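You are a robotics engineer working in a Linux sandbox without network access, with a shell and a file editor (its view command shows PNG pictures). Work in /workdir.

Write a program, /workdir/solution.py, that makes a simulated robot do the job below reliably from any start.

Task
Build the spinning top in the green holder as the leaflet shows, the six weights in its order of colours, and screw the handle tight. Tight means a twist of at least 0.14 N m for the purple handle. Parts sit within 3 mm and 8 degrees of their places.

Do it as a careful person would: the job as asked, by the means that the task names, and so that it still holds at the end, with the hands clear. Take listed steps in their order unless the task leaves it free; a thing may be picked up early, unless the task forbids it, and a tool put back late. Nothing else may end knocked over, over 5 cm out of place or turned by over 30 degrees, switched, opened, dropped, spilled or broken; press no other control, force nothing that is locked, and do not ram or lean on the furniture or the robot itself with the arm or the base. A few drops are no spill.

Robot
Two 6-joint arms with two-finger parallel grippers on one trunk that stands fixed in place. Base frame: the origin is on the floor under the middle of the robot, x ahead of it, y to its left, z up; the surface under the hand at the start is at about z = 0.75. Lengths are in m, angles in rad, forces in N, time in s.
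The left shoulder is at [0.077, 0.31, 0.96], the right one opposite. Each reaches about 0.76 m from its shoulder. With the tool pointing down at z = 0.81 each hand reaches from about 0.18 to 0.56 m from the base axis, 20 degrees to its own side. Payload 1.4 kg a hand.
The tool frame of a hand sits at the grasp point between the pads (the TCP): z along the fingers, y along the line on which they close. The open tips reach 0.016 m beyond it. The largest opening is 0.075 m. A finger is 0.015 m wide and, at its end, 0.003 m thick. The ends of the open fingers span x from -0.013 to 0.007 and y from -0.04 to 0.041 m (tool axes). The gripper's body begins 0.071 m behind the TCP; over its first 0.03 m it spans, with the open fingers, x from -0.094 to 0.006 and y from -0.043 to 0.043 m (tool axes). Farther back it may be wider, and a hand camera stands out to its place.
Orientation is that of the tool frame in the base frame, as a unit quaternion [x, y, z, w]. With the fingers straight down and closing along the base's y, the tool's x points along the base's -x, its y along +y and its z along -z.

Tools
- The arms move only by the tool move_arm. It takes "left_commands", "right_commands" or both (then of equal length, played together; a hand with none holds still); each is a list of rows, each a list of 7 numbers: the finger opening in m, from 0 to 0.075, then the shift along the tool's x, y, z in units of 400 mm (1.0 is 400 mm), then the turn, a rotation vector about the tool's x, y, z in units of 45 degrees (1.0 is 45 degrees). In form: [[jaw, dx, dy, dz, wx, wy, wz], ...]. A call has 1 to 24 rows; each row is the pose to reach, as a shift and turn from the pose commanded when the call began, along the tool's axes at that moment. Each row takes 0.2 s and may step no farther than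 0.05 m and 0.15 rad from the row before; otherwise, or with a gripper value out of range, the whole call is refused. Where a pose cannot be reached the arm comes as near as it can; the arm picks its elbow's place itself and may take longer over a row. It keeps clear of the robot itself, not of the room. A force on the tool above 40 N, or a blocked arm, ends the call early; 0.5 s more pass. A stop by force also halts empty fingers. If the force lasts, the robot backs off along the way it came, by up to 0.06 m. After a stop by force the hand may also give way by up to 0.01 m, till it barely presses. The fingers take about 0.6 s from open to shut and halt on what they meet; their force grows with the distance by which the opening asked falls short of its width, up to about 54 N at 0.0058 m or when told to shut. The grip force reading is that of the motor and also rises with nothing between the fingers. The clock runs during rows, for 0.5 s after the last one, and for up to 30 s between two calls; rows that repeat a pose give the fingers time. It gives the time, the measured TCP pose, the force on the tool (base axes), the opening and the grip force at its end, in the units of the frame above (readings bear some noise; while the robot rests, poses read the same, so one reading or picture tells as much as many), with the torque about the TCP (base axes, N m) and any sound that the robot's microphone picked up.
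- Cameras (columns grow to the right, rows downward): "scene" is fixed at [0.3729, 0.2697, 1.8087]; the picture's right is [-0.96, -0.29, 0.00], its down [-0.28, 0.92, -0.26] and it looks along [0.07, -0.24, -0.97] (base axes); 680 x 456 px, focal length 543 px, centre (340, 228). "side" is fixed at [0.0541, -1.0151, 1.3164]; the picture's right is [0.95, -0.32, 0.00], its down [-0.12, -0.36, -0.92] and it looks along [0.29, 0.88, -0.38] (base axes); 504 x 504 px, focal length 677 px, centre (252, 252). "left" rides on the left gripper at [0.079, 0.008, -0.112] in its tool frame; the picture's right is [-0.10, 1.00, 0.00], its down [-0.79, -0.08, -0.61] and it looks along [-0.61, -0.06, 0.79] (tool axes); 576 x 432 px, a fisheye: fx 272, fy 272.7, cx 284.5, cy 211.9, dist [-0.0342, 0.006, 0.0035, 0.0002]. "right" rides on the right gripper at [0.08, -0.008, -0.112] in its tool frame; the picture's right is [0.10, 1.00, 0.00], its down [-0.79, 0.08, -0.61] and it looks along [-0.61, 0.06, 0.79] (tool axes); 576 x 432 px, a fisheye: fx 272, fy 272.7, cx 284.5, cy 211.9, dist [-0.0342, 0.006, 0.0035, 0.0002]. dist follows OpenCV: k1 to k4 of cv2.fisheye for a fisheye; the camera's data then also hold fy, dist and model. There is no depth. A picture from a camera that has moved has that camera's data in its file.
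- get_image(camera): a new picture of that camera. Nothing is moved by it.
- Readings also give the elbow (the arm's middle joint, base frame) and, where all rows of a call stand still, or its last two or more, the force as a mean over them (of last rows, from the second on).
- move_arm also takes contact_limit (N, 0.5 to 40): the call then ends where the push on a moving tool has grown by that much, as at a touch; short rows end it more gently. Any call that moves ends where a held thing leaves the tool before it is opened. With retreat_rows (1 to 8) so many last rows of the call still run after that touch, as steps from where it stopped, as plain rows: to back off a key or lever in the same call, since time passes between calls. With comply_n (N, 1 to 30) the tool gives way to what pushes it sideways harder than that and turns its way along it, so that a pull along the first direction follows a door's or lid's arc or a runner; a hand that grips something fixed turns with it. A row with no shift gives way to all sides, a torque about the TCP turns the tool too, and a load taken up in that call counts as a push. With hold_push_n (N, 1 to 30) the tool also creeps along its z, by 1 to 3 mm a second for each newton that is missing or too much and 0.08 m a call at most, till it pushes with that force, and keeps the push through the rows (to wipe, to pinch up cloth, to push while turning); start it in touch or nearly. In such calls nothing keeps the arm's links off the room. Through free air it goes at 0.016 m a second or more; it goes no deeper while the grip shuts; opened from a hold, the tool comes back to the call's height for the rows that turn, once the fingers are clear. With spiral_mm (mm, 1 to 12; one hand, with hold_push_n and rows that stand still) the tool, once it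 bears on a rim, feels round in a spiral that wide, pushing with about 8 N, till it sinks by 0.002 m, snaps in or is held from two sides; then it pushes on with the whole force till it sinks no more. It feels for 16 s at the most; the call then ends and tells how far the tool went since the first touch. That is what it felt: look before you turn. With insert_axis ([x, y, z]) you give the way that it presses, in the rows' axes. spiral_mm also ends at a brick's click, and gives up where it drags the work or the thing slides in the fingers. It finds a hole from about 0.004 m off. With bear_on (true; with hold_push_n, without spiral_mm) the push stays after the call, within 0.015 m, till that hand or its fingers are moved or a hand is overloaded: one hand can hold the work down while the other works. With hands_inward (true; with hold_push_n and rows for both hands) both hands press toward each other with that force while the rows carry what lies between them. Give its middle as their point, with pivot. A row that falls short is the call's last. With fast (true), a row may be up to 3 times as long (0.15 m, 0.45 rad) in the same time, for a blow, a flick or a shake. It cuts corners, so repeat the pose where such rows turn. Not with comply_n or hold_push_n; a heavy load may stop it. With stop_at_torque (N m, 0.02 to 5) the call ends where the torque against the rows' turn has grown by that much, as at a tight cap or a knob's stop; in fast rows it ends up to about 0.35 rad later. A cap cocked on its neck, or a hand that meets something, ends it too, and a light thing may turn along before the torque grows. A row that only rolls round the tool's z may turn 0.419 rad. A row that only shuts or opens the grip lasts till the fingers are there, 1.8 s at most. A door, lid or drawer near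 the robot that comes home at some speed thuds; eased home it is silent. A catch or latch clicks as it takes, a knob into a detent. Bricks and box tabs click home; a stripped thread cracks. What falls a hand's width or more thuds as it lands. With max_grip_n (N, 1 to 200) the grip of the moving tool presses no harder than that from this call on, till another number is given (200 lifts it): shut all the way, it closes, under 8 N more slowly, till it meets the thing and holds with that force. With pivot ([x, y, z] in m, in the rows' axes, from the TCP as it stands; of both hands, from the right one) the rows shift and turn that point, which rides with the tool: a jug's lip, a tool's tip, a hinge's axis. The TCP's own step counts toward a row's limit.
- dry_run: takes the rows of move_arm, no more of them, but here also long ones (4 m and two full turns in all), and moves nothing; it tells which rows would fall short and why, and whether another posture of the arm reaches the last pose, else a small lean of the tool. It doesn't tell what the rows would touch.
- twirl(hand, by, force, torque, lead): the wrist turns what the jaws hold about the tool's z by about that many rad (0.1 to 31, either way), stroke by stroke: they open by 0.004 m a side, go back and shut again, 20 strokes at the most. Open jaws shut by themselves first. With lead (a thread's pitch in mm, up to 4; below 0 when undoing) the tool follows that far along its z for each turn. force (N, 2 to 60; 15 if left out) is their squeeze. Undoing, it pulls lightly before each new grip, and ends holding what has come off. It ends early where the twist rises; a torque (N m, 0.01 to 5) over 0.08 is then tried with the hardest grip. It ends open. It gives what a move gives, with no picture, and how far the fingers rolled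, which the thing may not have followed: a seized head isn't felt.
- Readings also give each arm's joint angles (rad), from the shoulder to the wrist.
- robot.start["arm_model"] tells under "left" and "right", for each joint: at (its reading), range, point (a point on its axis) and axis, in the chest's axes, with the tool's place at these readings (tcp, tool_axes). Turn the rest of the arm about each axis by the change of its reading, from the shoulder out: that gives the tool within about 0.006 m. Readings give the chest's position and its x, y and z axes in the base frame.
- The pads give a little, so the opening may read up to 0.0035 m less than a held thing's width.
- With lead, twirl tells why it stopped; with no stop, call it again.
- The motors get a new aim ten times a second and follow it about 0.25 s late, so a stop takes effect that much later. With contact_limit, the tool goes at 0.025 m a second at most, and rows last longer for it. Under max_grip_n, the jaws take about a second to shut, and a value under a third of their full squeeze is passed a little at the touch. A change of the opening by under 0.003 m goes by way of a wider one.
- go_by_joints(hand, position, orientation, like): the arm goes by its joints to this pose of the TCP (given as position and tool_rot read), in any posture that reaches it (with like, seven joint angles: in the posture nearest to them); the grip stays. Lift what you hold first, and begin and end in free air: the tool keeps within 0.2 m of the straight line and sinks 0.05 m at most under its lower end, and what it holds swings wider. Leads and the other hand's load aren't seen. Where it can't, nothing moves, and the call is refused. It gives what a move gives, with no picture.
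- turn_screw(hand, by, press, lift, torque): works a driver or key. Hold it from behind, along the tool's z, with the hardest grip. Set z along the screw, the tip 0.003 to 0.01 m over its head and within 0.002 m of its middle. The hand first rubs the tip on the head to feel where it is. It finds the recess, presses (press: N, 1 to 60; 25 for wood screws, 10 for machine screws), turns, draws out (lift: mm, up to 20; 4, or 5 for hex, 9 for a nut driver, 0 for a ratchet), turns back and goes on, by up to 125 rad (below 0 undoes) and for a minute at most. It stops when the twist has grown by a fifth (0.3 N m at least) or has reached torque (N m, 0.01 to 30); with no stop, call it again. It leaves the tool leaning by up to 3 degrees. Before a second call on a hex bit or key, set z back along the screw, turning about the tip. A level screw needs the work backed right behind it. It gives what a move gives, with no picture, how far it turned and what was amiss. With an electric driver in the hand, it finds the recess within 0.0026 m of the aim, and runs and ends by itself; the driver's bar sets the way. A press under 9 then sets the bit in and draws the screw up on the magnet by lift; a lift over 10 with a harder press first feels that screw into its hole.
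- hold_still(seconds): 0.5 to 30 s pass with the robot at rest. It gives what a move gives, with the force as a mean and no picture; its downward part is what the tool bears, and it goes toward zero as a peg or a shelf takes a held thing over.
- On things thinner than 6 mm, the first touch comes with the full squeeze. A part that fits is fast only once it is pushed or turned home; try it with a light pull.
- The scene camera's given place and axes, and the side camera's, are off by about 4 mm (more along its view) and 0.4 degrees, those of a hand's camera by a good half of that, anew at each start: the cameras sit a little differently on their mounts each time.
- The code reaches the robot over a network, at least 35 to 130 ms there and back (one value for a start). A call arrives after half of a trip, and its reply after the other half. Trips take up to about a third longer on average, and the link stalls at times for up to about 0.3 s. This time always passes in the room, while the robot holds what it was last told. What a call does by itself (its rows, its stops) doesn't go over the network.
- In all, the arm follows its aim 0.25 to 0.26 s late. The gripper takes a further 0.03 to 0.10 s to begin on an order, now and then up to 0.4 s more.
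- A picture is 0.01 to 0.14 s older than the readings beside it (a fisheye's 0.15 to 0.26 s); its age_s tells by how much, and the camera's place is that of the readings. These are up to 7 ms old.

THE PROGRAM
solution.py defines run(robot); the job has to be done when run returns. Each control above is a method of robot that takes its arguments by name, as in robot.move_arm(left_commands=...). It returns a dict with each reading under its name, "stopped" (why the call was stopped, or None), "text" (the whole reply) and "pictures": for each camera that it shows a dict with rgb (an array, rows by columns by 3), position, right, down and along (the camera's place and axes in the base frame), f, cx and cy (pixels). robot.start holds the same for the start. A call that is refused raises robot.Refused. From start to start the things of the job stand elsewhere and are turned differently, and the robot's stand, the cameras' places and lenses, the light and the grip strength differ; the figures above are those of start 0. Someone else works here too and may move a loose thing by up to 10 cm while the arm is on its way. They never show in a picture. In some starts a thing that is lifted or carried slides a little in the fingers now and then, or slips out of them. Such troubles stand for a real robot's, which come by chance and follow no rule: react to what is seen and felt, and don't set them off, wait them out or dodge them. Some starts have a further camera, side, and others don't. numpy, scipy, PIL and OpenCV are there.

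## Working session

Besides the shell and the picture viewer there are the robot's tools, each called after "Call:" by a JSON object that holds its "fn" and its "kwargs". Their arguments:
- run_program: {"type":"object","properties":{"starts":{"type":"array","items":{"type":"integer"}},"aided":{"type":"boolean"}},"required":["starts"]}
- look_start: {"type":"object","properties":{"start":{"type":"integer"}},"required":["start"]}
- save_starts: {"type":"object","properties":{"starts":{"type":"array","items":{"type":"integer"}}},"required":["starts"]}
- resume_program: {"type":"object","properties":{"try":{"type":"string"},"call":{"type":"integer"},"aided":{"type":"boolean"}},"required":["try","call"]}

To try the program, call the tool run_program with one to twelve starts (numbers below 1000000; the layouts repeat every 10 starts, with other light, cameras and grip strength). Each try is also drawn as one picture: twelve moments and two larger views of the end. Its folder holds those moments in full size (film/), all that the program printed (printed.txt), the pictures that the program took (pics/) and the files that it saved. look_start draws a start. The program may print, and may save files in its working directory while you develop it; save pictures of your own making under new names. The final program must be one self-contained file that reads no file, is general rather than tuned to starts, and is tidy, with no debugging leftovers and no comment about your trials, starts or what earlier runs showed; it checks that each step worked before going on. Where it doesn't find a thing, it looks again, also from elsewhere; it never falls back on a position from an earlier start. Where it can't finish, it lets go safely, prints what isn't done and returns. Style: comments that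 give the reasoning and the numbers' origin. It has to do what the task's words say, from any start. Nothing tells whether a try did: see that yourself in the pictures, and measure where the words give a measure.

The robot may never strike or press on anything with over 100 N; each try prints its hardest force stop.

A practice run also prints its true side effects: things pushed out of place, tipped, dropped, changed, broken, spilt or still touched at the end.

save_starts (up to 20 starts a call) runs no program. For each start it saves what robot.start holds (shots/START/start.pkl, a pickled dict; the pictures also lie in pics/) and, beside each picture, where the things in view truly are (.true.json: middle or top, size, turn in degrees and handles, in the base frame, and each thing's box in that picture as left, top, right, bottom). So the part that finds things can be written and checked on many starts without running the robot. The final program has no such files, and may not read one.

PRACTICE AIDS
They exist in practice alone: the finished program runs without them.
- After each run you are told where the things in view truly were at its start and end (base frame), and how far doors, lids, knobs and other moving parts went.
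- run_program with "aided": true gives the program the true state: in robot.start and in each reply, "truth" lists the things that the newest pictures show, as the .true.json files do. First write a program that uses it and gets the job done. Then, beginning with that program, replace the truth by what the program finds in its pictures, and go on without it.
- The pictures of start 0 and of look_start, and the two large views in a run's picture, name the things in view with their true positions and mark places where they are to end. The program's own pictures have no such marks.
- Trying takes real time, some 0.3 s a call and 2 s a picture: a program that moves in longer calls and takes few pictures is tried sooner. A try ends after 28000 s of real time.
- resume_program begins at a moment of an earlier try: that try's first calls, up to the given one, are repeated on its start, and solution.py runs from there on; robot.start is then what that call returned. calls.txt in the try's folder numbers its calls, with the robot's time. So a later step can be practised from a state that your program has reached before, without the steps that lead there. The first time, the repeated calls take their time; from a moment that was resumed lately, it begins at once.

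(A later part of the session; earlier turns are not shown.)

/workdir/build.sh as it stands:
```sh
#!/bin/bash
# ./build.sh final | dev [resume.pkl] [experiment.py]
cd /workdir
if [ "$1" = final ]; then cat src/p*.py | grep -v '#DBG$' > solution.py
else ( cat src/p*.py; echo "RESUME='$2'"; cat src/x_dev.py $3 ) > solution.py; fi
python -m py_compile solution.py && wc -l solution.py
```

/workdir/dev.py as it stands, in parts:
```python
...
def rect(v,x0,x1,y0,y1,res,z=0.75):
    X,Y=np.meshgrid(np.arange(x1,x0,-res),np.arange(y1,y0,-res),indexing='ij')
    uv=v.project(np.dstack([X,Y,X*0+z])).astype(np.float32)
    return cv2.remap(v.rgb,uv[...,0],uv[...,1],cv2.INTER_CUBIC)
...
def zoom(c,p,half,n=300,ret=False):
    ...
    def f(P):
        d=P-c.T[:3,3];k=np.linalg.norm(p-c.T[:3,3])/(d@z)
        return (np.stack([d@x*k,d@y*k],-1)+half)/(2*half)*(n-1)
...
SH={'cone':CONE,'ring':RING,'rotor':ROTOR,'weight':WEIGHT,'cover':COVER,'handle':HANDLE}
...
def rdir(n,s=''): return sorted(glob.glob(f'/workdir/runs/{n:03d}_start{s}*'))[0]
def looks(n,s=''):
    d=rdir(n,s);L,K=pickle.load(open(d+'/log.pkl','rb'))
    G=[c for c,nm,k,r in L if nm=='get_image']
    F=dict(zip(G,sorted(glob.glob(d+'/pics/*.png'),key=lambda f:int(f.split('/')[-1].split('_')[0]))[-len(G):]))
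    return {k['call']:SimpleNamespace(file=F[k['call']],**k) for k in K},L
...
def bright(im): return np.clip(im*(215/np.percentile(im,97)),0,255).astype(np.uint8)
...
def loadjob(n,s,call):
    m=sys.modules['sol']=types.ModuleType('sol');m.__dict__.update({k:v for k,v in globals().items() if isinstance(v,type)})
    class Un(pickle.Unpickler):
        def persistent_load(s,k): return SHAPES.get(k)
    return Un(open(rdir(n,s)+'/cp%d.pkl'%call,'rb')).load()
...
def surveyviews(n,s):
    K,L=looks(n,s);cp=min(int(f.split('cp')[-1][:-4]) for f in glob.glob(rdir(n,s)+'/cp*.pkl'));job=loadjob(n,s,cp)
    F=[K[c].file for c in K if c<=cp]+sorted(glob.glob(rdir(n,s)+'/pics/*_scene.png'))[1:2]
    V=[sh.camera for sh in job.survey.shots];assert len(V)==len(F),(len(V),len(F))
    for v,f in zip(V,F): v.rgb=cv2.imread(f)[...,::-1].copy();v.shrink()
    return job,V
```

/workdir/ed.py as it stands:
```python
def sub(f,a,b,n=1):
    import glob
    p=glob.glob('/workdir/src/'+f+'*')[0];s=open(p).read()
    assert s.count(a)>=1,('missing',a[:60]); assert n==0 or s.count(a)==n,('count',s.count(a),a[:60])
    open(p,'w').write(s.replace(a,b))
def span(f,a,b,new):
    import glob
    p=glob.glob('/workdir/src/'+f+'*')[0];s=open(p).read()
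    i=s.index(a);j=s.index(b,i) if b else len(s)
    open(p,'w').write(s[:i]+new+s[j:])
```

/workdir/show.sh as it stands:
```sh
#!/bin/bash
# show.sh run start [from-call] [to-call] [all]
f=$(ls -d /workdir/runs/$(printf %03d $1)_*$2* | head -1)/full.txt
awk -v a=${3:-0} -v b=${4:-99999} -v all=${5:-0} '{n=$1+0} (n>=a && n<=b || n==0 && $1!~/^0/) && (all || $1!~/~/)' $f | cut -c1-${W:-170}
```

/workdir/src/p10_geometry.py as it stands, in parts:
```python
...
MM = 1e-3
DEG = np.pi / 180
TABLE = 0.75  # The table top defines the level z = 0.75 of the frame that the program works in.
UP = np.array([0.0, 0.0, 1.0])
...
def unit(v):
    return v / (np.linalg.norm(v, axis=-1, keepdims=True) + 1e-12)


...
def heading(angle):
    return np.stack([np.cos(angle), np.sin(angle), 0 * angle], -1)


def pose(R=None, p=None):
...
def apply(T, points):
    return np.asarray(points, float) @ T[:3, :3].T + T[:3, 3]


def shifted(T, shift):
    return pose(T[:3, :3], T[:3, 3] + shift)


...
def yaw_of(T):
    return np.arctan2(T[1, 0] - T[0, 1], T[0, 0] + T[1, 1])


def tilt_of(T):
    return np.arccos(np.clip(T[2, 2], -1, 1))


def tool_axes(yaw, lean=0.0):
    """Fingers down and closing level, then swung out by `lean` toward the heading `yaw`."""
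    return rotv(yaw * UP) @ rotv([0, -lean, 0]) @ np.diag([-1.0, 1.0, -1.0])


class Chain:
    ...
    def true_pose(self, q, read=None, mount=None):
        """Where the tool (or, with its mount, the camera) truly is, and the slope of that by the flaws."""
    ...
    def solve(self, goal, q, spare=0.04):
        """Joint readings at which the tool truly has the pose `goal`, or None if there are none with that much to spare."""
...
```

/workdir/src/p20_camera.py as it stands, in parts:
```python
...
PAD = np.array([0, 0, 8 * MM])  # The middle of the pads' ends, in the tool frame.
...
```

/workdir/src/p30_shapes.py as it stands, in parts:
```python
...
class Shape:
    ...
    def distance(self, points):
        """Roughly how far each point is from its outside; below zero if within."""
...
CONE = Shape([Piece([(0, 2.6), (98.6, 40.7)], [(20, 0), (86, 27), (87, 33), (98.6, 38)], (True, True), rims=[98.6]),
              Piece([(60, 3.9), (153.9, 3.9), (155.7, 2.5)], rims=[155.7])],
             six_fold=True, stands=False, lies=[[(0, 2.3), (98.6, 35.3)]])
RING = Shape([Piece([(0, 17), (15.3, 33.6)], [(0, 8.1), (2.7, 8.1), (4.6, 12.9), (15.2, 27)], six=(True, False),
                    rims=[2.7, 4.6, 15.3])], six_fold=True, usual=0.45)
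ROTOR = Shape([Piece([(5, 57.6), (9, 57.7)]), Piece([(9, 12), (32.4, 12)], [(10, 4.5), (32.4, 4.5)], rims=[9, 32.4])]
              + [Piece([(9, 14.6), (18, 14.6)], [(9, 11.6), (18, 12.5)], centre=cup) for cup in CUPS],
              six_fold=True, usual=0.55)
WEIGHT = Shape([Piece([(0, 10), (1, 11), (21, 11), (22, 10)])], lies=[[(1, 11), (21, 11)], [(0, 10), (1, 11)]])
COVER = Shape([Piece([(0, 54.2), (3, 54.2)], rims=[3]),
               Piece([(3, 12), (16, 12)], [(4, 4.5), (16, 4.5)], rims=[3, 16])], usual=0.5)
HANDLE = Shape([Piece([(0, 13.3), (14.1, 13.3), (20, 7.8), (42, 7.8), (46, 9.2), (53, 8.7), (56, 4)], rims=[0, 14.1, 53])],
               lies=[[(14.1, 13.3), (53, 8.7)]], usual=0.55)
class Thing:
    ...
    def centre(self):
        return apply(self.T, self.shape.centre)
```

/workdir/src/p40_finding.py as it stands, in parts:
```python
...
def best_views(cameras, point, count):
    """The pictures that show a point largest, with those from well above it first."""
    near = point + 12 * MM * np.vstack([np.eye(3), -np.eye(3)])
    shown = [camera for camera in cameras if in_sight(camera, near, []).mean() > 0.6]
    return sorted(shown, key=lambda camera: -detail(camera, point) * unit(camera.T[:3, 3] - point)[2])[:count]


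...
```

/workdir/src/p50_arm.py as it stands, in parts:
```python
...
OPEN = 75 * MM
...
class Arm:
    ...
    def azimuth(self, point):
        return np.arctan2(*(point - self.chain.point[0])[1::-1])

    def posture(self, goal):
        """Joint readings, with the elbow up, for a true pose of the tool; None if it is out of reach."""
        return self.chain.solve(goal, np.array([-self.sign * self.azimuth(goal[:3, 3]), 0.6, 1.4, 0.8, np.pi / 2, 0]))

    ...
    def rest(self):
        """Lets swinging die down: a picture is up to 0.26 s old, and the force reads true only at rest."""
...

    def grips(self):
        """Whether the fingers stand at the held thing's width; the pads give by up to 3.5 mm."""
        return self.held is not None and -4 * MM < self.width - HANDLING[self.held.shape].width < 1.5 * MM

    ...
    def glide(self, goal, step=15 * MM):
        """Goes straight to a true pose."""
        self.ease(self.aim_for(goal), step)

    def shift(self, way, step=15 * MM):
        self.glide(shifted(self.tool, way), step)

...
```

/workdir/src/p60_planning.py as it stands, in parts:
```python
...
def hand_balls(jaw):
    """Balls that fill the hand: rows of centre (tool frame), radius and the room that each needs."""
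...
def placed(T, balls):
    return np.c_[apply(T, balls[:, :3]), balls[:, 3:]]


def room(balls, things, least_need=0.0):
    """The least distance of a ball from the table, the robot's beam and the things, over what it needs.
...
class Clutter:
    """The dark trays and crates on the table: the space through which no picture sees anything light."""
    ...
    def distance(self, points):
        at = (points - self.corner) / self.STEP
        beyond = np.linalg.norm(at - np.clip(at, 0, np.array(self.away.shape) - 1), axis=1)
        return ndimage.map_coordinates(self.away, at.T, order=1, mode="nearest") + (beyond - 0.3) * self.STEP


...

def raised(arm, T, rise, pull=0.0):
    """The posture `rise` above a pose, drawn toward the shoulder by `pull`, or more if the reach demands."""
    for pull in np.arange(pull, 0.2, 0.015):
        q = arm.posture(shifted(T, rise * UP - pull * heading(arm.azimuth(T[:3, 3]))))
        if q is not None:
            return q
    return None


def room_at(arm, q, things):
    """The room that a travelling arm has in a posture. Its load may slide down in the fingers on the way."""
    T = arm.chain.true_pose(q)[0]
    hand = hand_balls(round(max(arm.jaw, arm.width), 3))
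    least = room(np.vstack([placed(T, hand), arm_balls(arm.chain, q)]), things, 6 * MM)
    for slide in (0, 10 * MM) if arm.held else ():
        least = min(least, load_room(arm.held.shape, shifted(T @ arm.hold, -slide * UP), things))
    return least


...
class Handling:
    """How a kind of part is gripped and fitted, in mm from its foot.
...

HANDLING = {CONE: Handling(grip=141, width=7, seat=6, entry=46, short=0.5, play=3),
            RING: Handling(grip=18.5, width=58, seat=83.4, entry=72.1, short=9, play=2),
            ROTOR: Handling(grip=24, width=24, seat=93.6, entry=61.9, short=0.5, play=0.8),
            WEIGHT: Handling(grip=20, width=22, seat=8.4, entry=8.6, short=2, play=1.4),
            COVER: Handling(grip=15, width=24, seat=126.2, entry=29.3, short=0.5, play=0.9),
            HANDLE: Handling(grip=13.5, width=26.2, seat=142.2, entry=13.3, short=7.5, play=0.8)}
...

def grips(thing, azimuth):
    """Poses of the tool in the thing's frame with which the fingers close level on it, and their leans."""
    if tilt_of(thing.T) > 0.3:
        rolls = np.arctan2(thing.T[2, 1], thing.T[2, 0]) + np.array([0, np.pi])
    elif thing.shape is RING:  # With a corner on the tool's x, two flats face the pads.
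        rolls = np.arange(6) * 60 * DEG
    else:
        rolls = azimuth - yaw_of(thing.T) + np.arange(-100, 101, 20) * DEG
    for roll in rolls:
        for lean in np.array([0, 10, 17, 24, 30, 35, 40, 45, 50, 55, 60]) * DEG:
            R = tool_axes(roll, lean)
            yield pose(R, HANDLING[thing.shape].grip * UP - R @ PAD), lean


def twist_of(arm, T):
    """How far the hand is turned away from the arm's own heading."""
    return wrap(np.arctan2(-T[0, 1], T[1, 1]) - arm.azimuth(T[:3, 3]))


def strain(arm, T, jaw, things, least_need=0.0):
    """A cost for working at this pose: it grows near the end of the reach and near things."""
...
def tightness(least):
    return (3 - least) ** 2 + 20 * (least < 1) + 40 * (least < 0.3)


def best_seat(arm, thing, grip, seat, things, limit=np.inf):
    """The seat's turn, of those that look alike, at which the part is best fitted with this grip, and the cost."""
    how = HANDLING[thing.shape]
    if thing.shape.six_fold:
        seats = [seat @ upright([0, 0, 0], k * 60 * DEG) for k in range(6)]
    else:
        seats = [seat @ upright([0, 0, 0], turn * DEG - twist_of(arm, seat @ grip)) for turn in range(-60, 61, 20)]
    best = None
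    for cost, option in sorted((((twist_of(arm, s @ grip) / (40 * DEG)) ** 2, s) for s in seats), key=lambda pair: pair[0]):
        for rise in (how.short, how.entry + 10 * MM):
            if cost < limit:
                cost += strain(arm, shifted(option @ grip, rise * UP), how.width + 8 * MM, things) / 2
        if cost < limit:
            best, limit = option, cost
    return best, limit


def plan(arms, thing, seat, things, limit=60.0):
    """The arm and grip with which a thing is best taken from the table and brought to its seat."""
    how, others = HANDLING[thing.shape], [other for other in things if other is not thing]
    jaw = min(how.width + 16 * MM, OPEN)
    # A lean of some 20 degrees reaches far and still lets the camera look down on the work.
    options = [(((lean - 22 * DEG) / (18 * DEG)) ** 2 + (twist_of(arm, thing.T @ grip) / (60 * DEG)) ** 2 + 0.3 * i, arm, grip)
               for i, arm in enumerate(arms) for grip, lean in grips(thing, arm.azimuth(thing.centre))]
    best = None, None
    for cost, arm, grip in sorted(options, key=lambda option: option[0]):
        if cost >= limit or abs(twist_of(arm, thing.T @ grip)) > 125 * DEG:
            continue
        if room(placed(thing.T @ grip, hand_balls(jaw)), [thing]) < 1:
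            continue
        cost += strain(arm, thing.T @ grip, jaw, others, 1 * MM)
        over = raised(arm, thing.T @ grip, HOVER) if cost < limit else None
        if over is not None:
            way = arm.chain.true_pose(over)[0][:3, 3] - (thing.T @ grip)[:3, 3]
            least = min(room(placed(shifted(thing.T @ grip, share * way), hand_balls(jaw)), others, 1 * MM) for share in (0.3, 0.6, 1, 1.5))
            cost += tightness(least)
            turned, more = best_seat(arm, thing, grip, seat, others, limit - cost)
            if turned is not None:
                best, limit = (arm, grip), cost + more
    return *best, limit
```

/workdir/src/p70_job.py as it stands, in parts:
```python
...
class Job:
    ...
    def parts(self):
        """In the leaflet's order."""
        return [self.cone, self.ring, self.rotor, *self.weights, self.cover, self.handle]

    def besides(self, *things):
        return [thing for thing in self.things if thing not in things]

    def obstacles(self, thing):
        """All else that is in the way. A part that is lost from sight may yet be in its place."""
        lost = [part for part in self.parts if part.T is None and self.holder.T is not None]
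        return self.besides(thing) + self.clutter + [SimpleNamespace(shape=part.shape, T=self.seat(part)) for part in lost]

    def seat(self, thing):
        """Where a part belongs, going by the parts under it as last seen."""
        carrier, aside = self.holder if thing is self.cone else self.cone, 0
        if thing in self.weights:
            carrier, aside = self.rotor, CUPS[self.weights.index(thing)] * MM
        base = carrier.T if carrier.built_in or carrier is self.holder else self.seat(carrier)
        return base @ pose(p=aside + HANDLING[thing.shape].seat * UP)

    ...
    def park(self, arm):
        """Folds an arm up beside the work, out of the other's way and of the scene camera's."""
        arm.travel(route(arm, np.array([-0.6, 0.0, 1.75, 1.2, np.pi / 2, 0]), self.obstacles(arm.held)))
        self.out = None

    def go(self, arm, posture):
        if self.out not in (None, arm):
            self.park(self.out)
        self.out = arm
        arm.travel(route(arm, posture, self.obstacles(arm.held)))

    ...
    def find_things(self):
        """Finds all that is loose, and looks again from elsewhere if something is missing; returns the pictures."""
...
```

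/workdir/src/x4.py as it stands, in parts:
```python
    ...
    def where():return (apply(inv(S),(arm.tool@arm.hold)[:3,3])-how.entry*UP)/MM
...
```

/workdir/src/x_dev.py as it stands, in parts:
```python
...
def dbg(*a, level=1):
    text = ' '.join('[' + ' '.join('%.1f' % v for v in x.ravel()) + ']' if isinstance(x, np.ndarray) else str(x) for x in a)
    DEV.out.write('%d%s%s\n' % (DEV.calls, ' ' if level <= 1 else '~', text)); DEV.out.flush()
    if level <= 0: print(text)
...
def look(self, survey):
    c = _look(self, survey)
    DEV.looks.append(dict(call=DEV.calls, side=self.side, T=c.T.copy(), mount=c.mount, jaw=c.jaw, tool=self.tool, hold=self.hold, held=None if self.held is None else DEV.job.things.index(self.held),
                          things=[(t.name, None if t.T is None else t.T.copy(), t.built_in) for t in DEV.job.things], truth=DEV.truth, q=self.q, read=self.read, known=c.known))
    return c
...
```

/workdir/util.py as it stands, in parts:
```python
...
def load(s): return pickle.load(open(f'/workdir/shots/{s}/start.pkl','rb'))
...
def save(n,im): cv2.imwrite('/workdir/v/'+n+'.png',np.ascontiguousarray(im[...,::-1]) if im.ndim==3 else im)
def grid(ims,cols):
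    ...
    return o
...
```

```bash
cd /workdir && cp -r src src_bak_019 && cat > e1.py <<'E'
from ed import *
span('p60','def raised(','def room_at(','''def raised(arm, T, rise, pull=0.0):
    """The posture `rise` above a pose, drawn toward the shoulder by `pull`, or more to keep the elbow well bent."""
    for pull in np.arange(pull, 0.2, 0.008):
        q = arm.posture(shifted(T, rise * UP - pull * heading(arm.azimuth(T[:3, 3]))))
        if q is not None and q[2] > 0.72:
            return q
    return None


''')
span('p60','HANDLING = {','def grips(','''HANDLING = {CONE: Handling(grip=141, width=7.8, seat=5.8, entry=46, short=0.5, play=3),
            RING: Handling(grip=18.5, width=58, seat=82.8, entry=72.9, short=9, play=2),
            ROTOR: Handling(grip=24, width=24, seat=93.7, entry=62, short=0.5, play=0.9),
            WEIGHT: Handling(grip=20, width=22, seat=9.1, entry=9, short=1, play=1.2),
            COVER: Handling(grip=15, width=24, seat=126.2, entry=29.5, short=0.5, play=0.9),
            HANDLE: Handling(grip=13.5, width=26.6, seat=142.6, entry=13.1, short=7.2, play=0.9)}
HOVER = 70 * MM  # From this height over a grip the hand clears all that is loose on the table.
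NEAR = 24 * MM   # From here it goes straight down; the tips are still just over where they grip.


''')
span('p60','def grips(','def twist_of(','''def grips(thing, azimuth):
    """Poses of the tool in the thing's frame with which the fingers close level on it."""
    leans = np.array([0, 10, 17, 24, 30, 35, 40, 45, 50, 55, 60]) * DEG
    if lying(thing.T):
        rolls, leans = np.arctan2(thing.T[2, 1], thing.T[2, 0]) + np.array([0, np.pi]), np.r_[leans, np.arange(70, 131, 12) * DEG]
        leans = np.r_[leans, -leans[leans > 38 * DEG]]
    elif thing.shape is RING:  # With a corner on the tool's x, two flats face the pads.
        rolls = np.arange(6) * 60 * DEG
    else:
        rolls = azimuth - yaw_of(thing.T) + np.arange(-100, 101, 20) * DEG
    for R in (tool_axes(roll, lean) for roll in rolls for lean in leans):
        yield pose(R, HANDLING[thing.shape].grip * UP - R @ PAD)


''')
sub('p10','def tool_axes(','''def lying(T):
    return tilt_of(T) > 40 * DEG


def tool_axes(''')
sub('p60','''    if thing.shape.six_fold:
        seats =''','''    if lying(seat):
        seats = [seat]
    elif thing.shape.six_fold:
        seats =''')
span('p60','def plan(',None,'''def plan(arms, thing, seat, things, limit=60.0):
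    """The arm and grip with which a thing is best taken from where it is and brought to a seat, and the cost."""
    others, jaw = [other for other in things if other is not thing], min(HANDLING[thing.shape].width + 16 * MM, OPEN)
    hand = hand_balls(jaw)
    # A lean of some 20 degrees reaches far and still lets the camera look down on the work.
    options = [(((np.pi - tilt_of(seat @ grip) - 22 * DEG) / (18 * DEG)) ** 2 + (twist_of(arm, thing.T @ grip) / (60 * DEG)) ** 2 + 0.3 * i, arm, grip)
               for i, arm in enumerate(arms) for grip in grips(thing, arm.azimuth(thing.centre))]
    best = None, None
    for cost, arm, grip in sorted(options, key=lambda option: option[0]):
        T = thing.T @ grip
        if cost >= limit or abs(twist_of(arm, T)) > 125 * DEG or room(placed(T, hand), [thing]) < 1:
            continue
        near = shifted(T, NEAR * UP)
        cost += strain(arm, T, jaw, others, 1 * MM)
        over = raised(arm, T, HOVER) if cost < limit and arm.posture(near) is not None else None
        if over is None:
            continue
        way = arm.chain.true_pose(over)[0][:3, 3] - near[:3, 3]
        coming = np.vstack([placed(shifted(near, share * way), hand) for share in (0, 0.25, 0.5, 0.75, 1, 1.6)])
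        cost += tightness(room(coming, others, 1 * MM)) + 100 * (room(coming, [thing], 2 * MM) < 1)
        turned, more = best_seat(arm, thing, grip, seat, others, limit - cost)
        if turned is not None:
            best, limit = (arm, grip), cost + more
    return *best, limit


''')
E
python e1.py && cat > d_plan.py <<'E'
from dev import *
for s in sys.argv[1:]:
    cp=min(int(f.split('cp')[-1][:-4]) for f in glob.glob(rdir(19,s)+'/cp*.pkl'));job=loadjob(19,s,cp);o=[];t0=time.time()
    for th in job.parts:
        arm,grip,cost=plan(job.arms,th,job.seat(th),job.obstacles(None))
        if arm is None: o.append(th.name.split()[1][:2]+':NONE')
        else:
            T=th.T@grip;S=best_seat(arm,th,grip,job.seat(th),job.besides(th))[0]@grip
            o.append('%s:%s%.0f l%.0f e%.2f/%.2f'%(th.name.split()[1][:2],arm.side[0],cost,np.arccos(-grip[2,2])/DEG,arm.posture(shifted(T,NEAR*UP))[2],arm.posture(shifted(S,(HANDLING[th.shape].entry+5*MM)*UP))[2]))
        th.T=job.seat(th);th.built_in=True
    print(s,' '.join(o),'%.0fs'%(time.time()-t0))
E
python d_plan.py 20 21 22 23 24 25 26 27 28 29 2>&1 | cut -c1-300 | head -20
```

```text
20 co:NONE ri:NONE ro:l0 l30 e0.99/1.51 we:l5 l50 e1.14/1.98 we:l0 l17 e0.93/0.94 we:r0 l24 e2.20/1.29 we:l0 l24 e1.28/1.59 we:NONE we:NONE co:r0 l24 e0.98/0.92 ha:NONE 1s
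21 co:NONE ri:r1 l24 e0.97/1.38 ro:l0 l30 e1.02/0.96 we:r0 l24 e2.24/1.26 we:l4 l40 e0.85/1.22 we:r0 l24 e2.01/1.64 we:r0 l24 e2.18/1.74 we:r0 l24 e1.37/1.61 we:r3 l35 e2.21/1.64 co:r1 l40 e0.82/1.82 ha:r0 l24 e2.33/1.40 2s
22 co:NONE ri:l1 l30 e1.90/0.95 ro:l1 l35 e0.95/1.14 we:NONE we:r0 l24 e0.96/1.00 we:r0 l24 e2.09/1.17 we:r0 l24 e2.34/0.95 we:l2 l45 e0.94/1.72 we:l1 l30 e1.30/0.88 co:r8 l50 e0.66/1.60 ha:NONE 3s
23 co:l3 l50 e1.28/2.04 ri:l0 l24 e1.46/1.46 ro:l1 l35 e1.76/1.72 we:r1 l30 e1.17/0.98 we:r1 l24 e1.42/1.09 we:r0 l24 e1.26/1.36 we:NONE we:r1 l24 e1.23/1.08 we:r2 l35 e0.94/1.18 co:NONE ha:l0 l24 e2.53/1.49 1s
24 co:NONE ri:NONE ro:l0 l30 e0.91/1.42 we:l2 l45 e0.91/1.80 we:r4 l40 e1.33/1.43 we:r0 l24 e2.31/1.25 we:l0 l24 e0.90/1.52 we:r0 l24 e1.84/1.13 we:r2 l35 e2.43/1.00 co:r0 l30 e1.11/1.13 ha:NONE 1s
25 co:NONE ri:NONE ro:l0 l24 e1.32/1.26 we:NONE we:l4 l45 e0.84/1.80 we:r8 l50 e0.61/1.90 we:r0 l24 e2.36/0.91 we:l0 l24 e1.25/1.54 we:r2 l35 e1.79/0.91 co:l1 l40 e0.94/1.75 ha:NONE 3s
26 co:l2 l45 e1.20/1.93 ri:l0 l24 e2.31/1.44 ro:l0 l24 e1.19/1.43 we:l1 l24 e0.76/1.41 we:r1 l35 e0.83/0.99 we:l0 l24 e1.02/1.52 we:r0 l30 e1.56/1.11 we:l0 l24 e2.48/1.79 we:r4 l45 e0.72/1.01 co:NONE ha:r2 l45 e1.98/1.28 1s
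27 co:NONE ri:l31 l10 e1.70/0.70 ro:l1 l30 e0.77/1.43 we:l0 l17 e0.85/1.03 we:l0 l24 e0.87/1.16 we:r0 l24 e2.11/1.32 we:r0 l24 e2.12/1.40 we:NONE we:r1 l24 e2.24/0.79 co:r0 l24 e0.89/0.95 ha:l0 l24 e1.62/1.32 1s
28 co:l3 l50 e1.41/2.10 ri:l1 l24 e2.68/1.58 ro:NONE we:NONE we:r1 l30 e1.01/1.19 we:r2 l40 e1.50/1.72 we:r0 l24 e1.34/1.25 we:l0 l30 e0.83/2.03 we:NONE co:NONE ha:l0 l17 e1.89/1.42 1s
29 co:l3 l50 e1.01/1.89 ri:l0 l24 e1.35/1.29 ro:NONE we:r1 l30 e1.64/0.92 we:l0 l24 e1.69/1.17 we:r0 l24 e1.24/1.31 we:r0 l24 e1.25/1.34 we:l0 l30 e1.01/1.81 we:r2 l35 e0.86/1.16 co:l2 l24 e0.67/1.31 ha:NONE 1s
```

```bash
cd /workdir && cat > d1.py <<'E'
from dev import *
for s,nm in ((20,'ring'),(20,'handle'),(29,'rotor')):
    cp=min(int(f.split('cp')[-1][:-4]) for f in glob.glob(rdir(19,s)+'/cp*.pkl'));job=loadjob(19,s,cp)
    th=getattr(job,nm);print(th.T[:3,3],plan(job.arms,th,job.seat(th),job.things)[2],plan(job.arms,th,job.seat(th),job.obstacles(None))[2],[t.name for t in job.things if t.T is None])
    jaw=min(HANDLING[th.shape].width + 16 * MM, OPEN);hand=hand_balls(jaw)
    for arm in job.arms:
      for g in list(grips(th,arm.azimuth(th.centre))):
        T=th.T@g
        if abs(twist_of(arm,T))>.5 or abs(np.pi-tilt_of(T)-.45)>.1: continue
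        over=raised(arm,T,HOVER);near=shifted(T,NEAR*UP)
        if over is None or arm.posture(near) is None: continue
        way = arm.chain.true_pose(over)[0][:3, 3] - near[:3, 3]
        print(arm.side,'%.1f %.1f'%(room(placed(T,hand),[th]),strain(arm,T,jaw,job.besides(th),MM)),way,[round(room(placed(shifted(near, share * way), hand),[th],2*MM),1) for share in (0,.5,1,1.6)],best_seat(arm,th,g,job.seat(th),job.besides(th))[1])
E
python d1.py 2>&1 | cut -c1-200 | head -24
```

```text
[0.458  0.1914 0.75  ] 0.05301997514795712 60.0 []
left 3.0 0.0 [-0.0001  0.      0.046 ] [3.0, 3.0, 3.0, 3.0] 0.0034932438611555493
left 3.0 0.0 [-0.0001  0.      0.046 ] [3.0, 3.0, 3.0, 3.0] 0.0035046504737116474
[0.3527 0.0003 0.75  ] 0.01235431162395353 60.0 []
left 3.0 0.0 [-0.0001  0.0001  0.046 ] [3.0, 3.0, 3.0, 3.0] 3.5571919643322115e-07
left 3.0 0.0 [-0.0001  0.0001  0.046 ] [3.0, 3.0, 3.0, 3.0] 5.410665734099597e-07
left 3.0 0.0 [-0.0001  0.0001  0.046 ] [3.0, 3.0, 3.0, 3.0] 8.633291278286112e-06
left 3.0 0.0 [-0.      0.0001  0.046 ] [3.0, 3.0, 3.0, 3.0] 1.3129908152641618e-05
left 3.0 0.0 [-0.0001  0.0001  0.046 ] [3.0, 3.0, 3.0, 3.0] 3.735108572990084e-05
left 3.0 0.0 [-0.0001  0.0001  0.046 ] [3.0, 3.0, 3.0, 3.0] 5.677594968732859e-05
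right 3.0 0.0 [-0.0001 -0.0001  0.0459] [3.0, 3.0, 3.0, 3.0] 0.00036140969285526435
right 3.0 0.0 [-0.0001 -0.0001  0.0459] [3.0, 3.0, 3.0, 3.0] 6.618109069776282e-06
right 3.0 0.0 [-0.0001 -0.0001  0.0459] [3.0, 3.0, 3.0, 3.0] 0.00038392322882129773
right 3.0 0.0 [-0.0001 -0.0001  0.0459] [3.0, 3.0, 3.0, 3.0] 3.71999290742914e-05
right 3.0 0.0 [-0.0001 -0.0001  0.0459] [3.0, 3.0, 3.0, 3.0] 0.0004135968205904526
right 3.0 0.0 [-0.0001 -0.0001  0.0459] [3.0, 3.0, 3.0, 3.0] 7.879314906249576e-05
[0.3968 0.2016 0.75  ] 0.1257131047428367 60.0 []
left 3.0 0.0 [-0.0003  0.0001  0.0459] [3.0, 3.0, 3.0, 3.0] 0.00020966784168524672
left 3.0 0.0 [-0.0003  0.0001  0.0459] [3.0, 3.0, 3.0, 3.0] 0.00021032758340862898
left 3.0 0.0 [-0.0003  0.0001  0.0459] [3.0, 3.0, 3.0, 3.0] 0.23900188740581152
left 3.0 0.0 [-0.0003  0.0001  0.0459] [3.0, 3.0, 3.0, 3.0] 0.23973906098296943
left 3.0 0.0 [-0.0003  0.0001  0.0459] [3.0, 3.0, 3.0, 3.0] 0.2681436702865013
left 3.0 0.0 [-0.0002  0.0001  0.0459] [3.0, 3.0, 3.0, 3.0] 0.26896870684969393
right 3.0 3.1 [-0.009  -0.0133  0.046 ] [3.0, 3.0, 3.0, 3.0] 0.2085598970373837
```

```bash
cd /workdir && cat > d1.py <<'E'
from dev import *
for s,nm in ((20,'ring'),(29,'rotor')):
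    cp=min(int(f.split('cp')[-1][:-4]) for f in glob.glob(rdir(19,s)+'/cp*.pkl'));job=loadjob(19,s,cp)
    th=getattr(job,nm);c=job.clutter[0];print(c.away.shape,(c.away==0).sum(),c.distance(th.centre[None]),[type(x).__name__ for x in job.obstacles(None)])
    arm,g,cost=plan(job.arms,th,job.seat(th),job.things)
    jaw=min(HANDLING[th.shape].width + 16 * MM, OPEN);hand=hand_balls(jaw);T=th.T@g
    print([room(placed(shifted(T,h*UP),hand),[c],MM) for h in (0,.024,.07,.1)])
    print([(t.name,round(room(placed(shifted(T,h*UP),hand),[t],MM),1)) for h in (0,.024,.07,.1) for t in job.things if room(placed(shifted(T,h*UP),hand),[t],MM)<3])
E
python d1.py 2>&1 | cut -c1-300 | head -24
```

```text
(120, 90, 23) 19536 [0.0035] ['Thing', 'Thing', 'Thing', 'Thing', 'Thing', 'Thing', 'Thing', 'Thing', 'Thing', 'Thing', 'Thing', 'Thing', 'Clutter']
[np.float64(-2.4), np.float64(-2.4), 3.0, 3.0]
[]
(120, 90, 23) 11214 [0.0036] ['Thing', 'Thing', 'Thing', 'Thing', 'Thing', 'Thing', 'Thing', 'Thing', 'Thing', 'Thing', 'Thing', 'Thing', 'Clutter']
[np.float64(-2.4), np.float64(-2.4), 3.0, 3.0]
[('green rotor', np.float64(1.8))]
```

```bash
cd /workdir && cat > d_clut.py <<'E'
from dev import *
ims=[]
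for s in sys.argv[1:]:
    job,V=surveyviews(19,s)
    for c in (job.clutter[0],Clutter(V,job.things)):
        h=(c.away==0).sum(2)
        im=rect(V[-1],.12,.84,-.46,.5,.0032).copy();H=cv2.resize(h.T[::-1,::-1].astype(np.uint8),im.shape[1::-1],interpolation=cv2.INTER_NEAREST)
        im[...,0]=np.where(H>0,100+9*H,im[...,0]);ims.append(im)
save('a',grid(ims,4))
E
python d_clut.py 20 29 25 23 2>&1 | tail -3 | cut -c1-200
```

```text
(no output)
```

View /workdir/v/a.png

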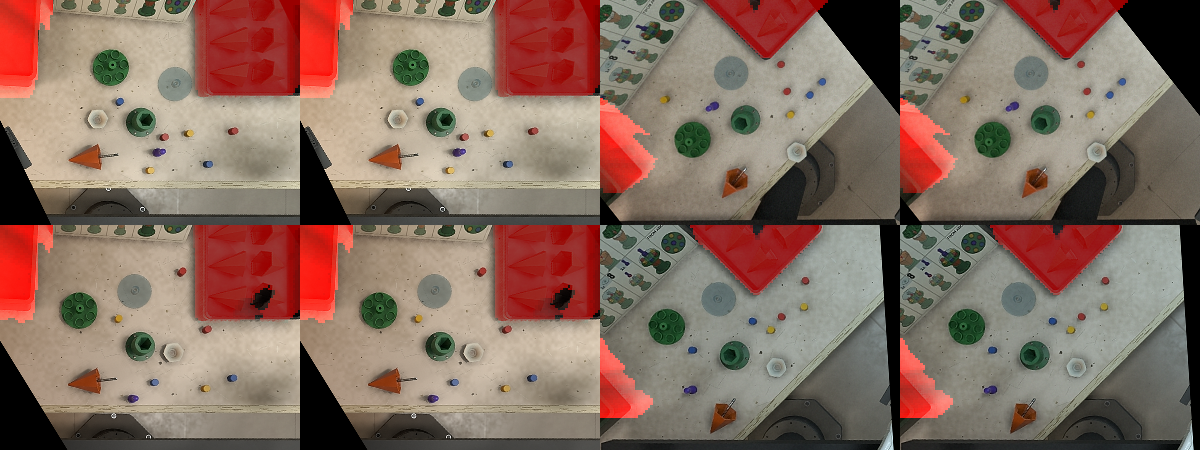

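```bash
cd /workdir && python - <<'E'
from ed import *
sub('p60','at = (points - self.corner) / self.STEP','at = (points - self.corner)[:, [1, 0, 2]] / self.STEP')
E
python d_plan.py 20 21 22 23 24 25 26 27 28 29 2>&1 | cut -c1-300 | head -20
```

```text
20 co:l2 l40 e1.50/1.66 ri:l0 l24 e1.94/1.35 ro:l0 l30 e0.99/1.51 we:l5 l50 e1.14/1.98 we:l0 l24 e1.22/1.22 we:r0 l24 e2.20/1.29 we:l0 l24 e1.28/1.59 we:l0 l24 e2.19/1.71 we:r4 l45 e2.23/1.31 co:r0 l24 e0.98/0.92 ha:r1 l40 e2.24/1.50 1s
21 co:l4 l50 e0.97/1.57 ri:l1 l30 e1.64/0.97 ro:l0 l30 e1.02/0.96 we:r0 l24 e2.24/1.26 we:l4 l40 e0.85/1.22 we:r0 l24 e2.01/1.64 we:r0 l24 e2.18/1.74 we:r0 l24 e1.37/1.61 we:r3 l35 e2.21/1.64 co:r1 l40 e0.82/1.82 ha:l0 l30 e1.26/1.01 2s
22 co:l4 l50 e1.04/1.48 ri:l0 l30 e1.90/0.95 ro:l1 l35 e0.95/1.14 we:l1 l35 e2.31/0.97 we:r0 l24 e0.96/1.00 we:r0 l24 e2.09/1.17 we:r0 l24 e2.34/0.95 we:l2 l45 e0.94/1.72 we:l1 l30 e1.30/0.88 co:r8 l50 e0.66/1.60 ha:NONE 4s
23 co:l3 l50 e1.28/2.04 ri:l0 l24 e1.46/1.46 ro:l0 l24 e1.61/1.45 we:r1 l30 e1.17/0.98 we:r1 l24 e1.42/1.09 we:r0 l24 e1.26/1.36 we:l0 l24 e1.98/1.75 we:r1 l24 e1.23/1.08 we:r2 l35 e0.94/1.18 co:l0 l30 e0.98/1.65 ha:l0 l24 e2.53/1.49 1s
24 co:l2 l35 e1.33/1.47 ri:l0 l24 e1.81/1.27 ro:l0 l30 e0.91/1.42 we:l2 l45 e0.91/1.80 we:r3 l40 e1.64/1.43 we:r0 l24 e2.31/1.25 we:l0 l24 e0.90/1.52 we:r0 l24 e1.84/1.13 we:l0 l24 e1.75/1.53 co:r0 l30 e1.11/1.13 ha:r6 l50 e2.28/1.74 1s
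25 co:l2 l35 e1.35/1.48 ri:r2 l40 e2.01/1.28 ro:l0 l24 e1.32/1.26 we:l0 l24 e1.94/1.13 we:l4 l45 e0.84/1.80 we:NONE we:r0 l24 e2.36/0.91 we:l0 l24 e1.25/1.54 we:r2 l35 e1.79/0.91 co:l1 l40 e0.94/1.75 ha:l0 l24 e2.36/1.30 2s
26 co:l2 l45 e1.20/1.93 ri:l1 l35 e2.38/1.72 ro:l0 l24 e1.19/1.43 we:l1 l24 e0.76/1.41 we:r1 l35 e0.83/0.99 we:l0 l24 e1.02/1.52 we:r0 l30 e1.56/1.11 we:l0 l24 e2.48/1.79 we:r4 l45 e0.72/1.01 co:l1 l35 e1.01/1.76 ha:r2 l45 e1.98/1.28 1s
27 co:l2 l35 e1.36/1.50 ri:l0 l24 e2.02/1.30 ro:l1 l30 e0.77/1.43 we:l0 l17 e0.85/1.03 we:l0 l24 e0.87/1.16 we:r0 l24 e2.11/1.32 we:r0 l24 e2.12/1.40 we:l2 l45 e2.46/2.15 we:r1 l24 e2.24/0.79 co:r0 l24 e0.89/0.95 ha:l0 l24 e1.62/1.32 1s
28 co:l3 l50 e1.41/2.10 ri:r2 l35 e0.91/1.11 ro:l0 l24 e1.81/1.57 we:NONE we:r1 l30 e1.01/1.19 we:r2 l40 e1.50/1.72 we:r0 l24 e1.34/1.25 we:l0 l30 e0.83/2.03 we:NONE co:l0 l24 e1.16/1.60 ha:l0 l17 e1.89/1.42 1s
29 co:l3 l50 e1.01/1.89 ri:l0 l24 e1.35/1.29 ro:l0 l24 e2.25/1.28 we:r1 l30 e1.64/0.92 we:l0 l24 e1.72/1.17 we:r0 l24 e1.24/1.31 we:r0 l24 e1.25/1.34 we:l0 l30 e1.01/1.81 we:r2 l35 e0.86/1.16 co:l1 l30 e0.99/1.49 ha:l3 l45 e1.33/1.88 1s
```

```bash
cd /workdir && cat > d1.py <<'E'
from dev import *
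for s,i in ((25,2),(28,5),(22,-1)):
    cp=min(int(f.split('cp')[-1][:-4]) for f in glob.glob(rdir(19,s)+'/cp*.pkl'));job=loadjob(19,s,cp)
    th=job.weights[i] if i>=0 else job.cover;print(th.T[:3,3])
    for t in job.parts[:job.parts.index(th)]: t.T=job.seat(t);t.built_in=True
    for arm in job.arms:
      o=[]
      for lean in (40,45,50,53,56,60):
        R=tool_axes(arm.azimuth(th.centre),lean*DEG);T=pose(R,apply(th.T,HANDLING[th.shape].grip*UP)-R@PAD)
        e=[arm.chain.solve(shifted(T,h*UP),np.array([-arm.sign * arm.azimuth(T[:3, 3]), 0.6, 1.4, 0.8, np.pi / 2, 0]),0) for h in (0,NEAR)]
        o.append('l%d e%s r%.1f'%(lean,'/'.join('%.2f'%q[2] if q is not None else '-' for q in e),room(placed(T,hand_balls(.038)),job.obstacles(th),MM)))
      print(arm.side,np.linalg.norm((th.centre-arm.chain.point[0])[:2]).round(3),arm.chain.flaw[2].round(3),o)
E
python d1.py 2>&1 | cut -c1-300 | head -24
```

```text
[ 0.6861 -0.0759  0.75  ]
left 0.73 0.0 ['l40 e-/- r3.0', 'l45 e-/- r3.0', 'l50 e-/- r2.2', 'l53 e-/- r1.0', 'l56 e-/- r-1.1', 'l60 e-/- r-12.2']
right 0.665 -0.008 ['l40 e-/- r-6.5', 'l45 e-/- r-15.9', 'l50 e0.63/0.61 r-16.5', 'l53 e0.80/0.79 r-16.1', 'l56 e0.92/0.92 r-15.9', 'l60 e1.04/1.05 r-16.1']
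[0.7108 0.1348 0.75  ]
left 0.672 0.003 ['l40 e-/- r-2.4', 'l45 e0.83/0.81 r-2.4', 'l50 e1.03/1.02 r-2.4', 'l53 e1.13/1.12 r-2.4', 'l56 e1.21/1.21 r-4.1', 'l60 e1.30/1.30 r-12.2']
right 0.783 -0.002 ['l40 e-/- r-2.4', 'l45 e-/- r-2.4', 'l50 e-/- r-2.4', 'l53 e-/- r-2.4', 'l56 e-/- r-4.1', 'l60 e-/- r-15.2']
[ 0.6806 -0.0367  0.75  ]
left 0.706 -0.002 ['l40 e-/- r0.8', 'l45 e-/- r0.6', 'l50 e-/- r0.3', 'l53 e-/- r-4.3', 'l56 e0.59/0.60 r-12.1', 'l60 e0.79/0.80 r-20.0']
right 0.674 -0.001 ['l40 e-/- r1.6', 'l45 e-/- r1.4', 'l50 e0.67/0.66 r1.5', 'l53 e0.82/0.82 r0.3', 'l56 e0.94/0.94 r-6.1', 'l60 e1.05/1.06 r-17.2']
```

```bash
cd /workdir && cat > d1.py <<'E'
from dev import *
ims=[]
for s,P in ((25,(.55,-.13,.76)),(28,(.62,.12,.76))):
    job,V=surveyviews(19,s)
    K,L=looks(19,s)
    seen={}
    for k in list(K.values())[:14]:
        for t in k.truth:
            if t['name'].split()[-1] not in SH or 'brown' in t['name']: seen[t['name']]=(t['centre'],t['size'])
    print(str(seen)[:500])
    c=job.clutter[0];h=(c.away==0).sum(2)
    im=rect(V[-1],.12,.84,-.46,.5,.0018).copy();H=cv2.resize(h.T[::-1,::-1].astype(np.uint8),im.shape[1::-1],interpolation=cv2.INTER_NEAREST)
    im[cv2.Canny(H*40,10,20)>0]=(255,0,0);ims.append(im[:,66:466])
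    for v in sorted(best_views(V[:-1],np.array(P),8),key=lambda v:unit(v.T[:3,3]-P)[2])[:2]:
        ims.append(bright(zoom(v,P,.1,400)))
save('a',grid(ims,3))
E
python d1.py 2>&1 | cut -c1-500 | head; W=150 ./show.sh 19 start25 | grep -i -E "plan|TROUBLE" | head -12
```

```text
{'glue bottle': ([0.57, -0.5, 0.804], [0.034, 0.023, 0.108]), 'cone holder': ([0.555, -0.61, 0.776], [0.084, 0.08, 0.052]), 'brown cone': ([0.597, -0.359, 0.772], [0.082, 0.071, 0.099]), 'leaflet': ([0.887, 0.113, 0.883], [0.42, 0.193, 0.265]), 'olive crate': ([0.74, 0.53, 0.815], [0.3, 0.36, 0.13]), 'small black tray': ([0.7, -0.285, 0.775], [0.29, 0.34, 0.05])}
{'leaflet': ([0.675, 0.393, 0.883], [0.42, 0.193, 0.265]), 'brown cone': ([0.891, -0.041, 0.772], [0.082, 0.071, 0.099]), 'small black tray': ([0.838, 0.011, 0.775], [0.29, 0.34, 0.05]), 'olive crate': ([0.29, 0.615, 0.815], [0.3, 0.36, 0.13]), 'glue bottle': ([0.898, -0.233, 0.804], [0.034, 0.023, 0.108])}
228  plan red weight right cost 8.8 lean 50 twist -0
234 TROUBLE the red weight is not where it was
236 TROUBLE no hand can take the red weight to its place
238 TROUBLE no hand can take the red weight to its place
240 TROUBLE no hand can take the red weight to its place
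242 TROUBLE no hand can take the red weight to its place
    raise Trouble(f"no hand can take the {thing.name} to its place")
sol.Trouble: no hand can take the red weight to its place
```

View /workdir/v/a.png

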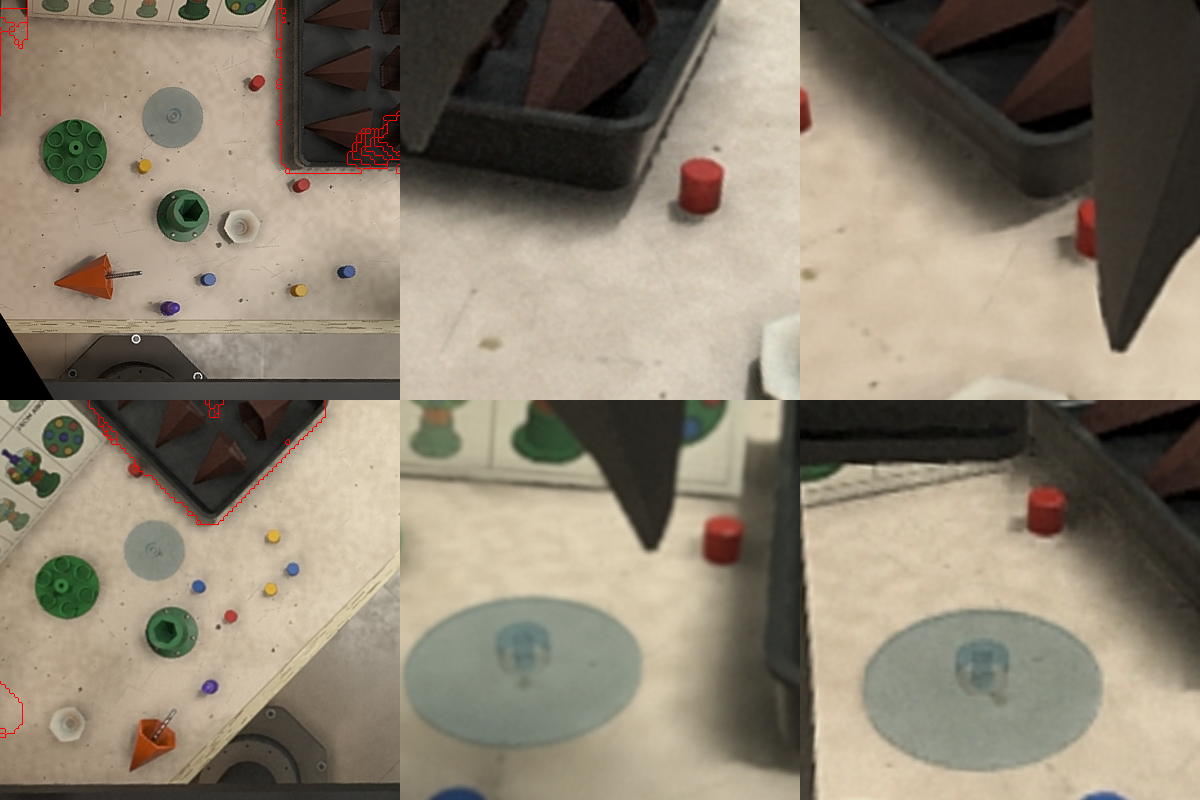

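```bash
cd /workdir && cat > src/x4.py <<'E'
def experiment(job):
    job.park(job.arms[1]); job.find_things(); job.survey.pinned = True
    arm = job.arms[1]
    for lean in (70, 58):
        R = tool_axes(0, lean * DEG)
        camz = (R @ [0.088, 0, -0.124])[2]
        T = pose(R, [0.50, -0.27, TABLE + 0.045 - camz])
        job.go(arm, raised(arm, T, 0.03))
        arm.look(job.survey)
        arm.glide(T)
        for i in range(13):
            arm.shift(-4 * MM * UP); arm.rest()
            T = arm.tool
            dbg(lean, 'cam centre %.1f tip %.1f lean %.1f' % ((apply(T, [0.088, 0, -0.124])[2] - TABLE) / MM, (apply(T, [0.007, 0, 0.0155])[2] - TABLE) / MM, 180 - tilt_of(T) / DEG), arm.force, arm.torque * 10, level=0)
            if abs(arm.force[2]) > 14: break
        job.robot.get_image(camera='side'); job.robot.get_image(camera='right')
        arm.shift(60 * MM * UP)
E
sed -i 's/^LIMIT = .*/LIMIT = 1100/' src/x_dev.py; ./build.sh dev "" src/x4.py; python - <<'E' | cut -c1-330
import json,glob
for s in range(10):
    seen={}
    for f in glob.glob(f'/workdir/shots/{s}/**/*.true.json',recursive=True):
        d=json.load(open(f));d=d if isinstance(d,list) else d.get('things',d)
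        for t in d:
            if any(w in t['name'] for w in('tray','crate','leaflet')): seen[t['name'][-5:]]=(t['centre'][:2],t['size'][:2],t['yaw'])
            if s==8 and t['name']=='red weight' and t['centre'][0]>.65: seen['w']=t['centre']
    print(s,sorted(seen.items()))
E
```

```text
1926 solution.py
0 []
1 []
2 []
3 [('crate', ([0.29, 0.615], [0.3, 0.36], -48.0))]
4 []
5 []
6 []
7 []
8 [('w', [0.712, 0.132, 0.761])]
9 []
```

Call:
{"fn": "run_program", "kwargs": {"starts": [0], "aided": true}}

```text
start 0: the program ran to its end; ended at 112 s after 67 calls; force stops 1, the hardest at 44 N; side effects: none; picture: runs/020_start0/film.png
truly, at the start (base frame, m): orange cone middle [0.336, 0.206, 0.777], turned 6.0 degrees; white ring middle [0.459, 0.189, 0.758], turned 34.0 degrees; green rotor middle [0.622, 0.147, 0.766], turned -138.0 degrees; red weight middle [0.402, -0.022, 0.761], turned -84.0 degrees; yellow weight middle [0.414, -0.099, 0.761], turned -86.0 degrees; blue weight middle [0.513, 0.12, 0.761], turned 87.0 degrees; red weight middle [0.422, -0.239, 0.761], turned -169.0 degrees; yellow weight middle [0.297, 0.023, 0.761], turned -41.0 degrees; blue weight middle [0.317, -0.16, 0.761], turned 176.0 degrees; clear cover middle [0.573, -0.059, 0.758], turned -89.0 degrees; purple handle middle [0.354, -0.002, 0.778], turned 58.0 degrees; brown cone middle [0.6, -0.211, 0.772], turned -10.0 degrees; brown cone middle [0.597, -0.359, 0.772], turned 174.0 degrees
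truly, at the end (base frame, m): orange cone middle [0.336, 0.206, 0.777], turned 6.0 degrees; white ring middle [0.459, 0.189, 0.758], turned 34.0 degrees; green rotor middle [0.622, 0.147, 0.766], turned -138.0 degrees; red weight middle [0.402, -0.022, 0.761], turned -84.0 degrees; yellow weight middle [0.414, -0.099, 0.761], turned -86.0 degrees; blue weight middle [0.513, 0.12, 0.761], turned 87.0 degrees; red weight middle [0.422, -0.239, 0.761], turned -169.0 degrees; yellow weight middle [0.297, 0.023, 0.761], turned -41.0 degrees; blue weight middle [0.317, -0.16, 0.761], turned 176.0 degrees; clear cover middle [0.573, -0.059, 0.758], turned -89.0 degrees; purple handle middle [0.354, -0.002, 0.778], turned 58.0 degrees; brown cone middle [0.6, -0.211, 0.772], turned -10.0 degrees; brown cone middle [0.597, -0.359, 0.772], turned 174.0 degrees; small black tray middle [0.7, -0.285, 0.775], turned -90.0 degrees; brown cone middle [0.7, -0.211, 0.772], turned -2.0 degrees; brown cone middle [0.7, -0.359, 0.772], turned -178.0 degrees
70 cam centre 41.4 tip 68.7 lean 69.6 [-0.4 1.1 1.3] [-0.7 0.3 -0.5]
70 cam centre 38.1 tip 65.8 lean 69.8 [0.4 0.3 3.1] [-0.4 0.1 -0.3]
70 cam centre 34.1 tip 61.4 lean 69.6 [-0.6 0.5 1.9] [0.0 0.3 -0.2]
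70 cam centre 29.2 tip 56.5 lean 69.6 [-0.5 -0.3 2.1] [-0.4 0.5 0.1]
70 cam centre 25.7 tip 53.5 lean 69.8 [0.5 -0.2 1.6] [0.2 0.4 0.0]
70 cam centre 21.3 tip 48.6 lean 69.6 [-1.0 0.4 1.6] [-0.3 0.3 -0.2]
70 cam centre 17.5 tip 44.9 lean 69.6 [-0.3 0.1 2.0] [-0.1 0.2 -0.4]
70 cam centre 14.0 tip 41.4 lean 69.6 [-0.3 0.2 2.0] [0.1 0.3 -0.1]
70 cam centre 9.9 tip 37.7 lean 69.8 [-2.8 1.2 9.0] [-1.0 15.7 -0.2]
row 3 (right hand): the force on the tool passed its limit at 44 N (the readings are from after the stop); the commanded pose is now the measured one

calls 67 t 111.6 cpu 21 tight False
```

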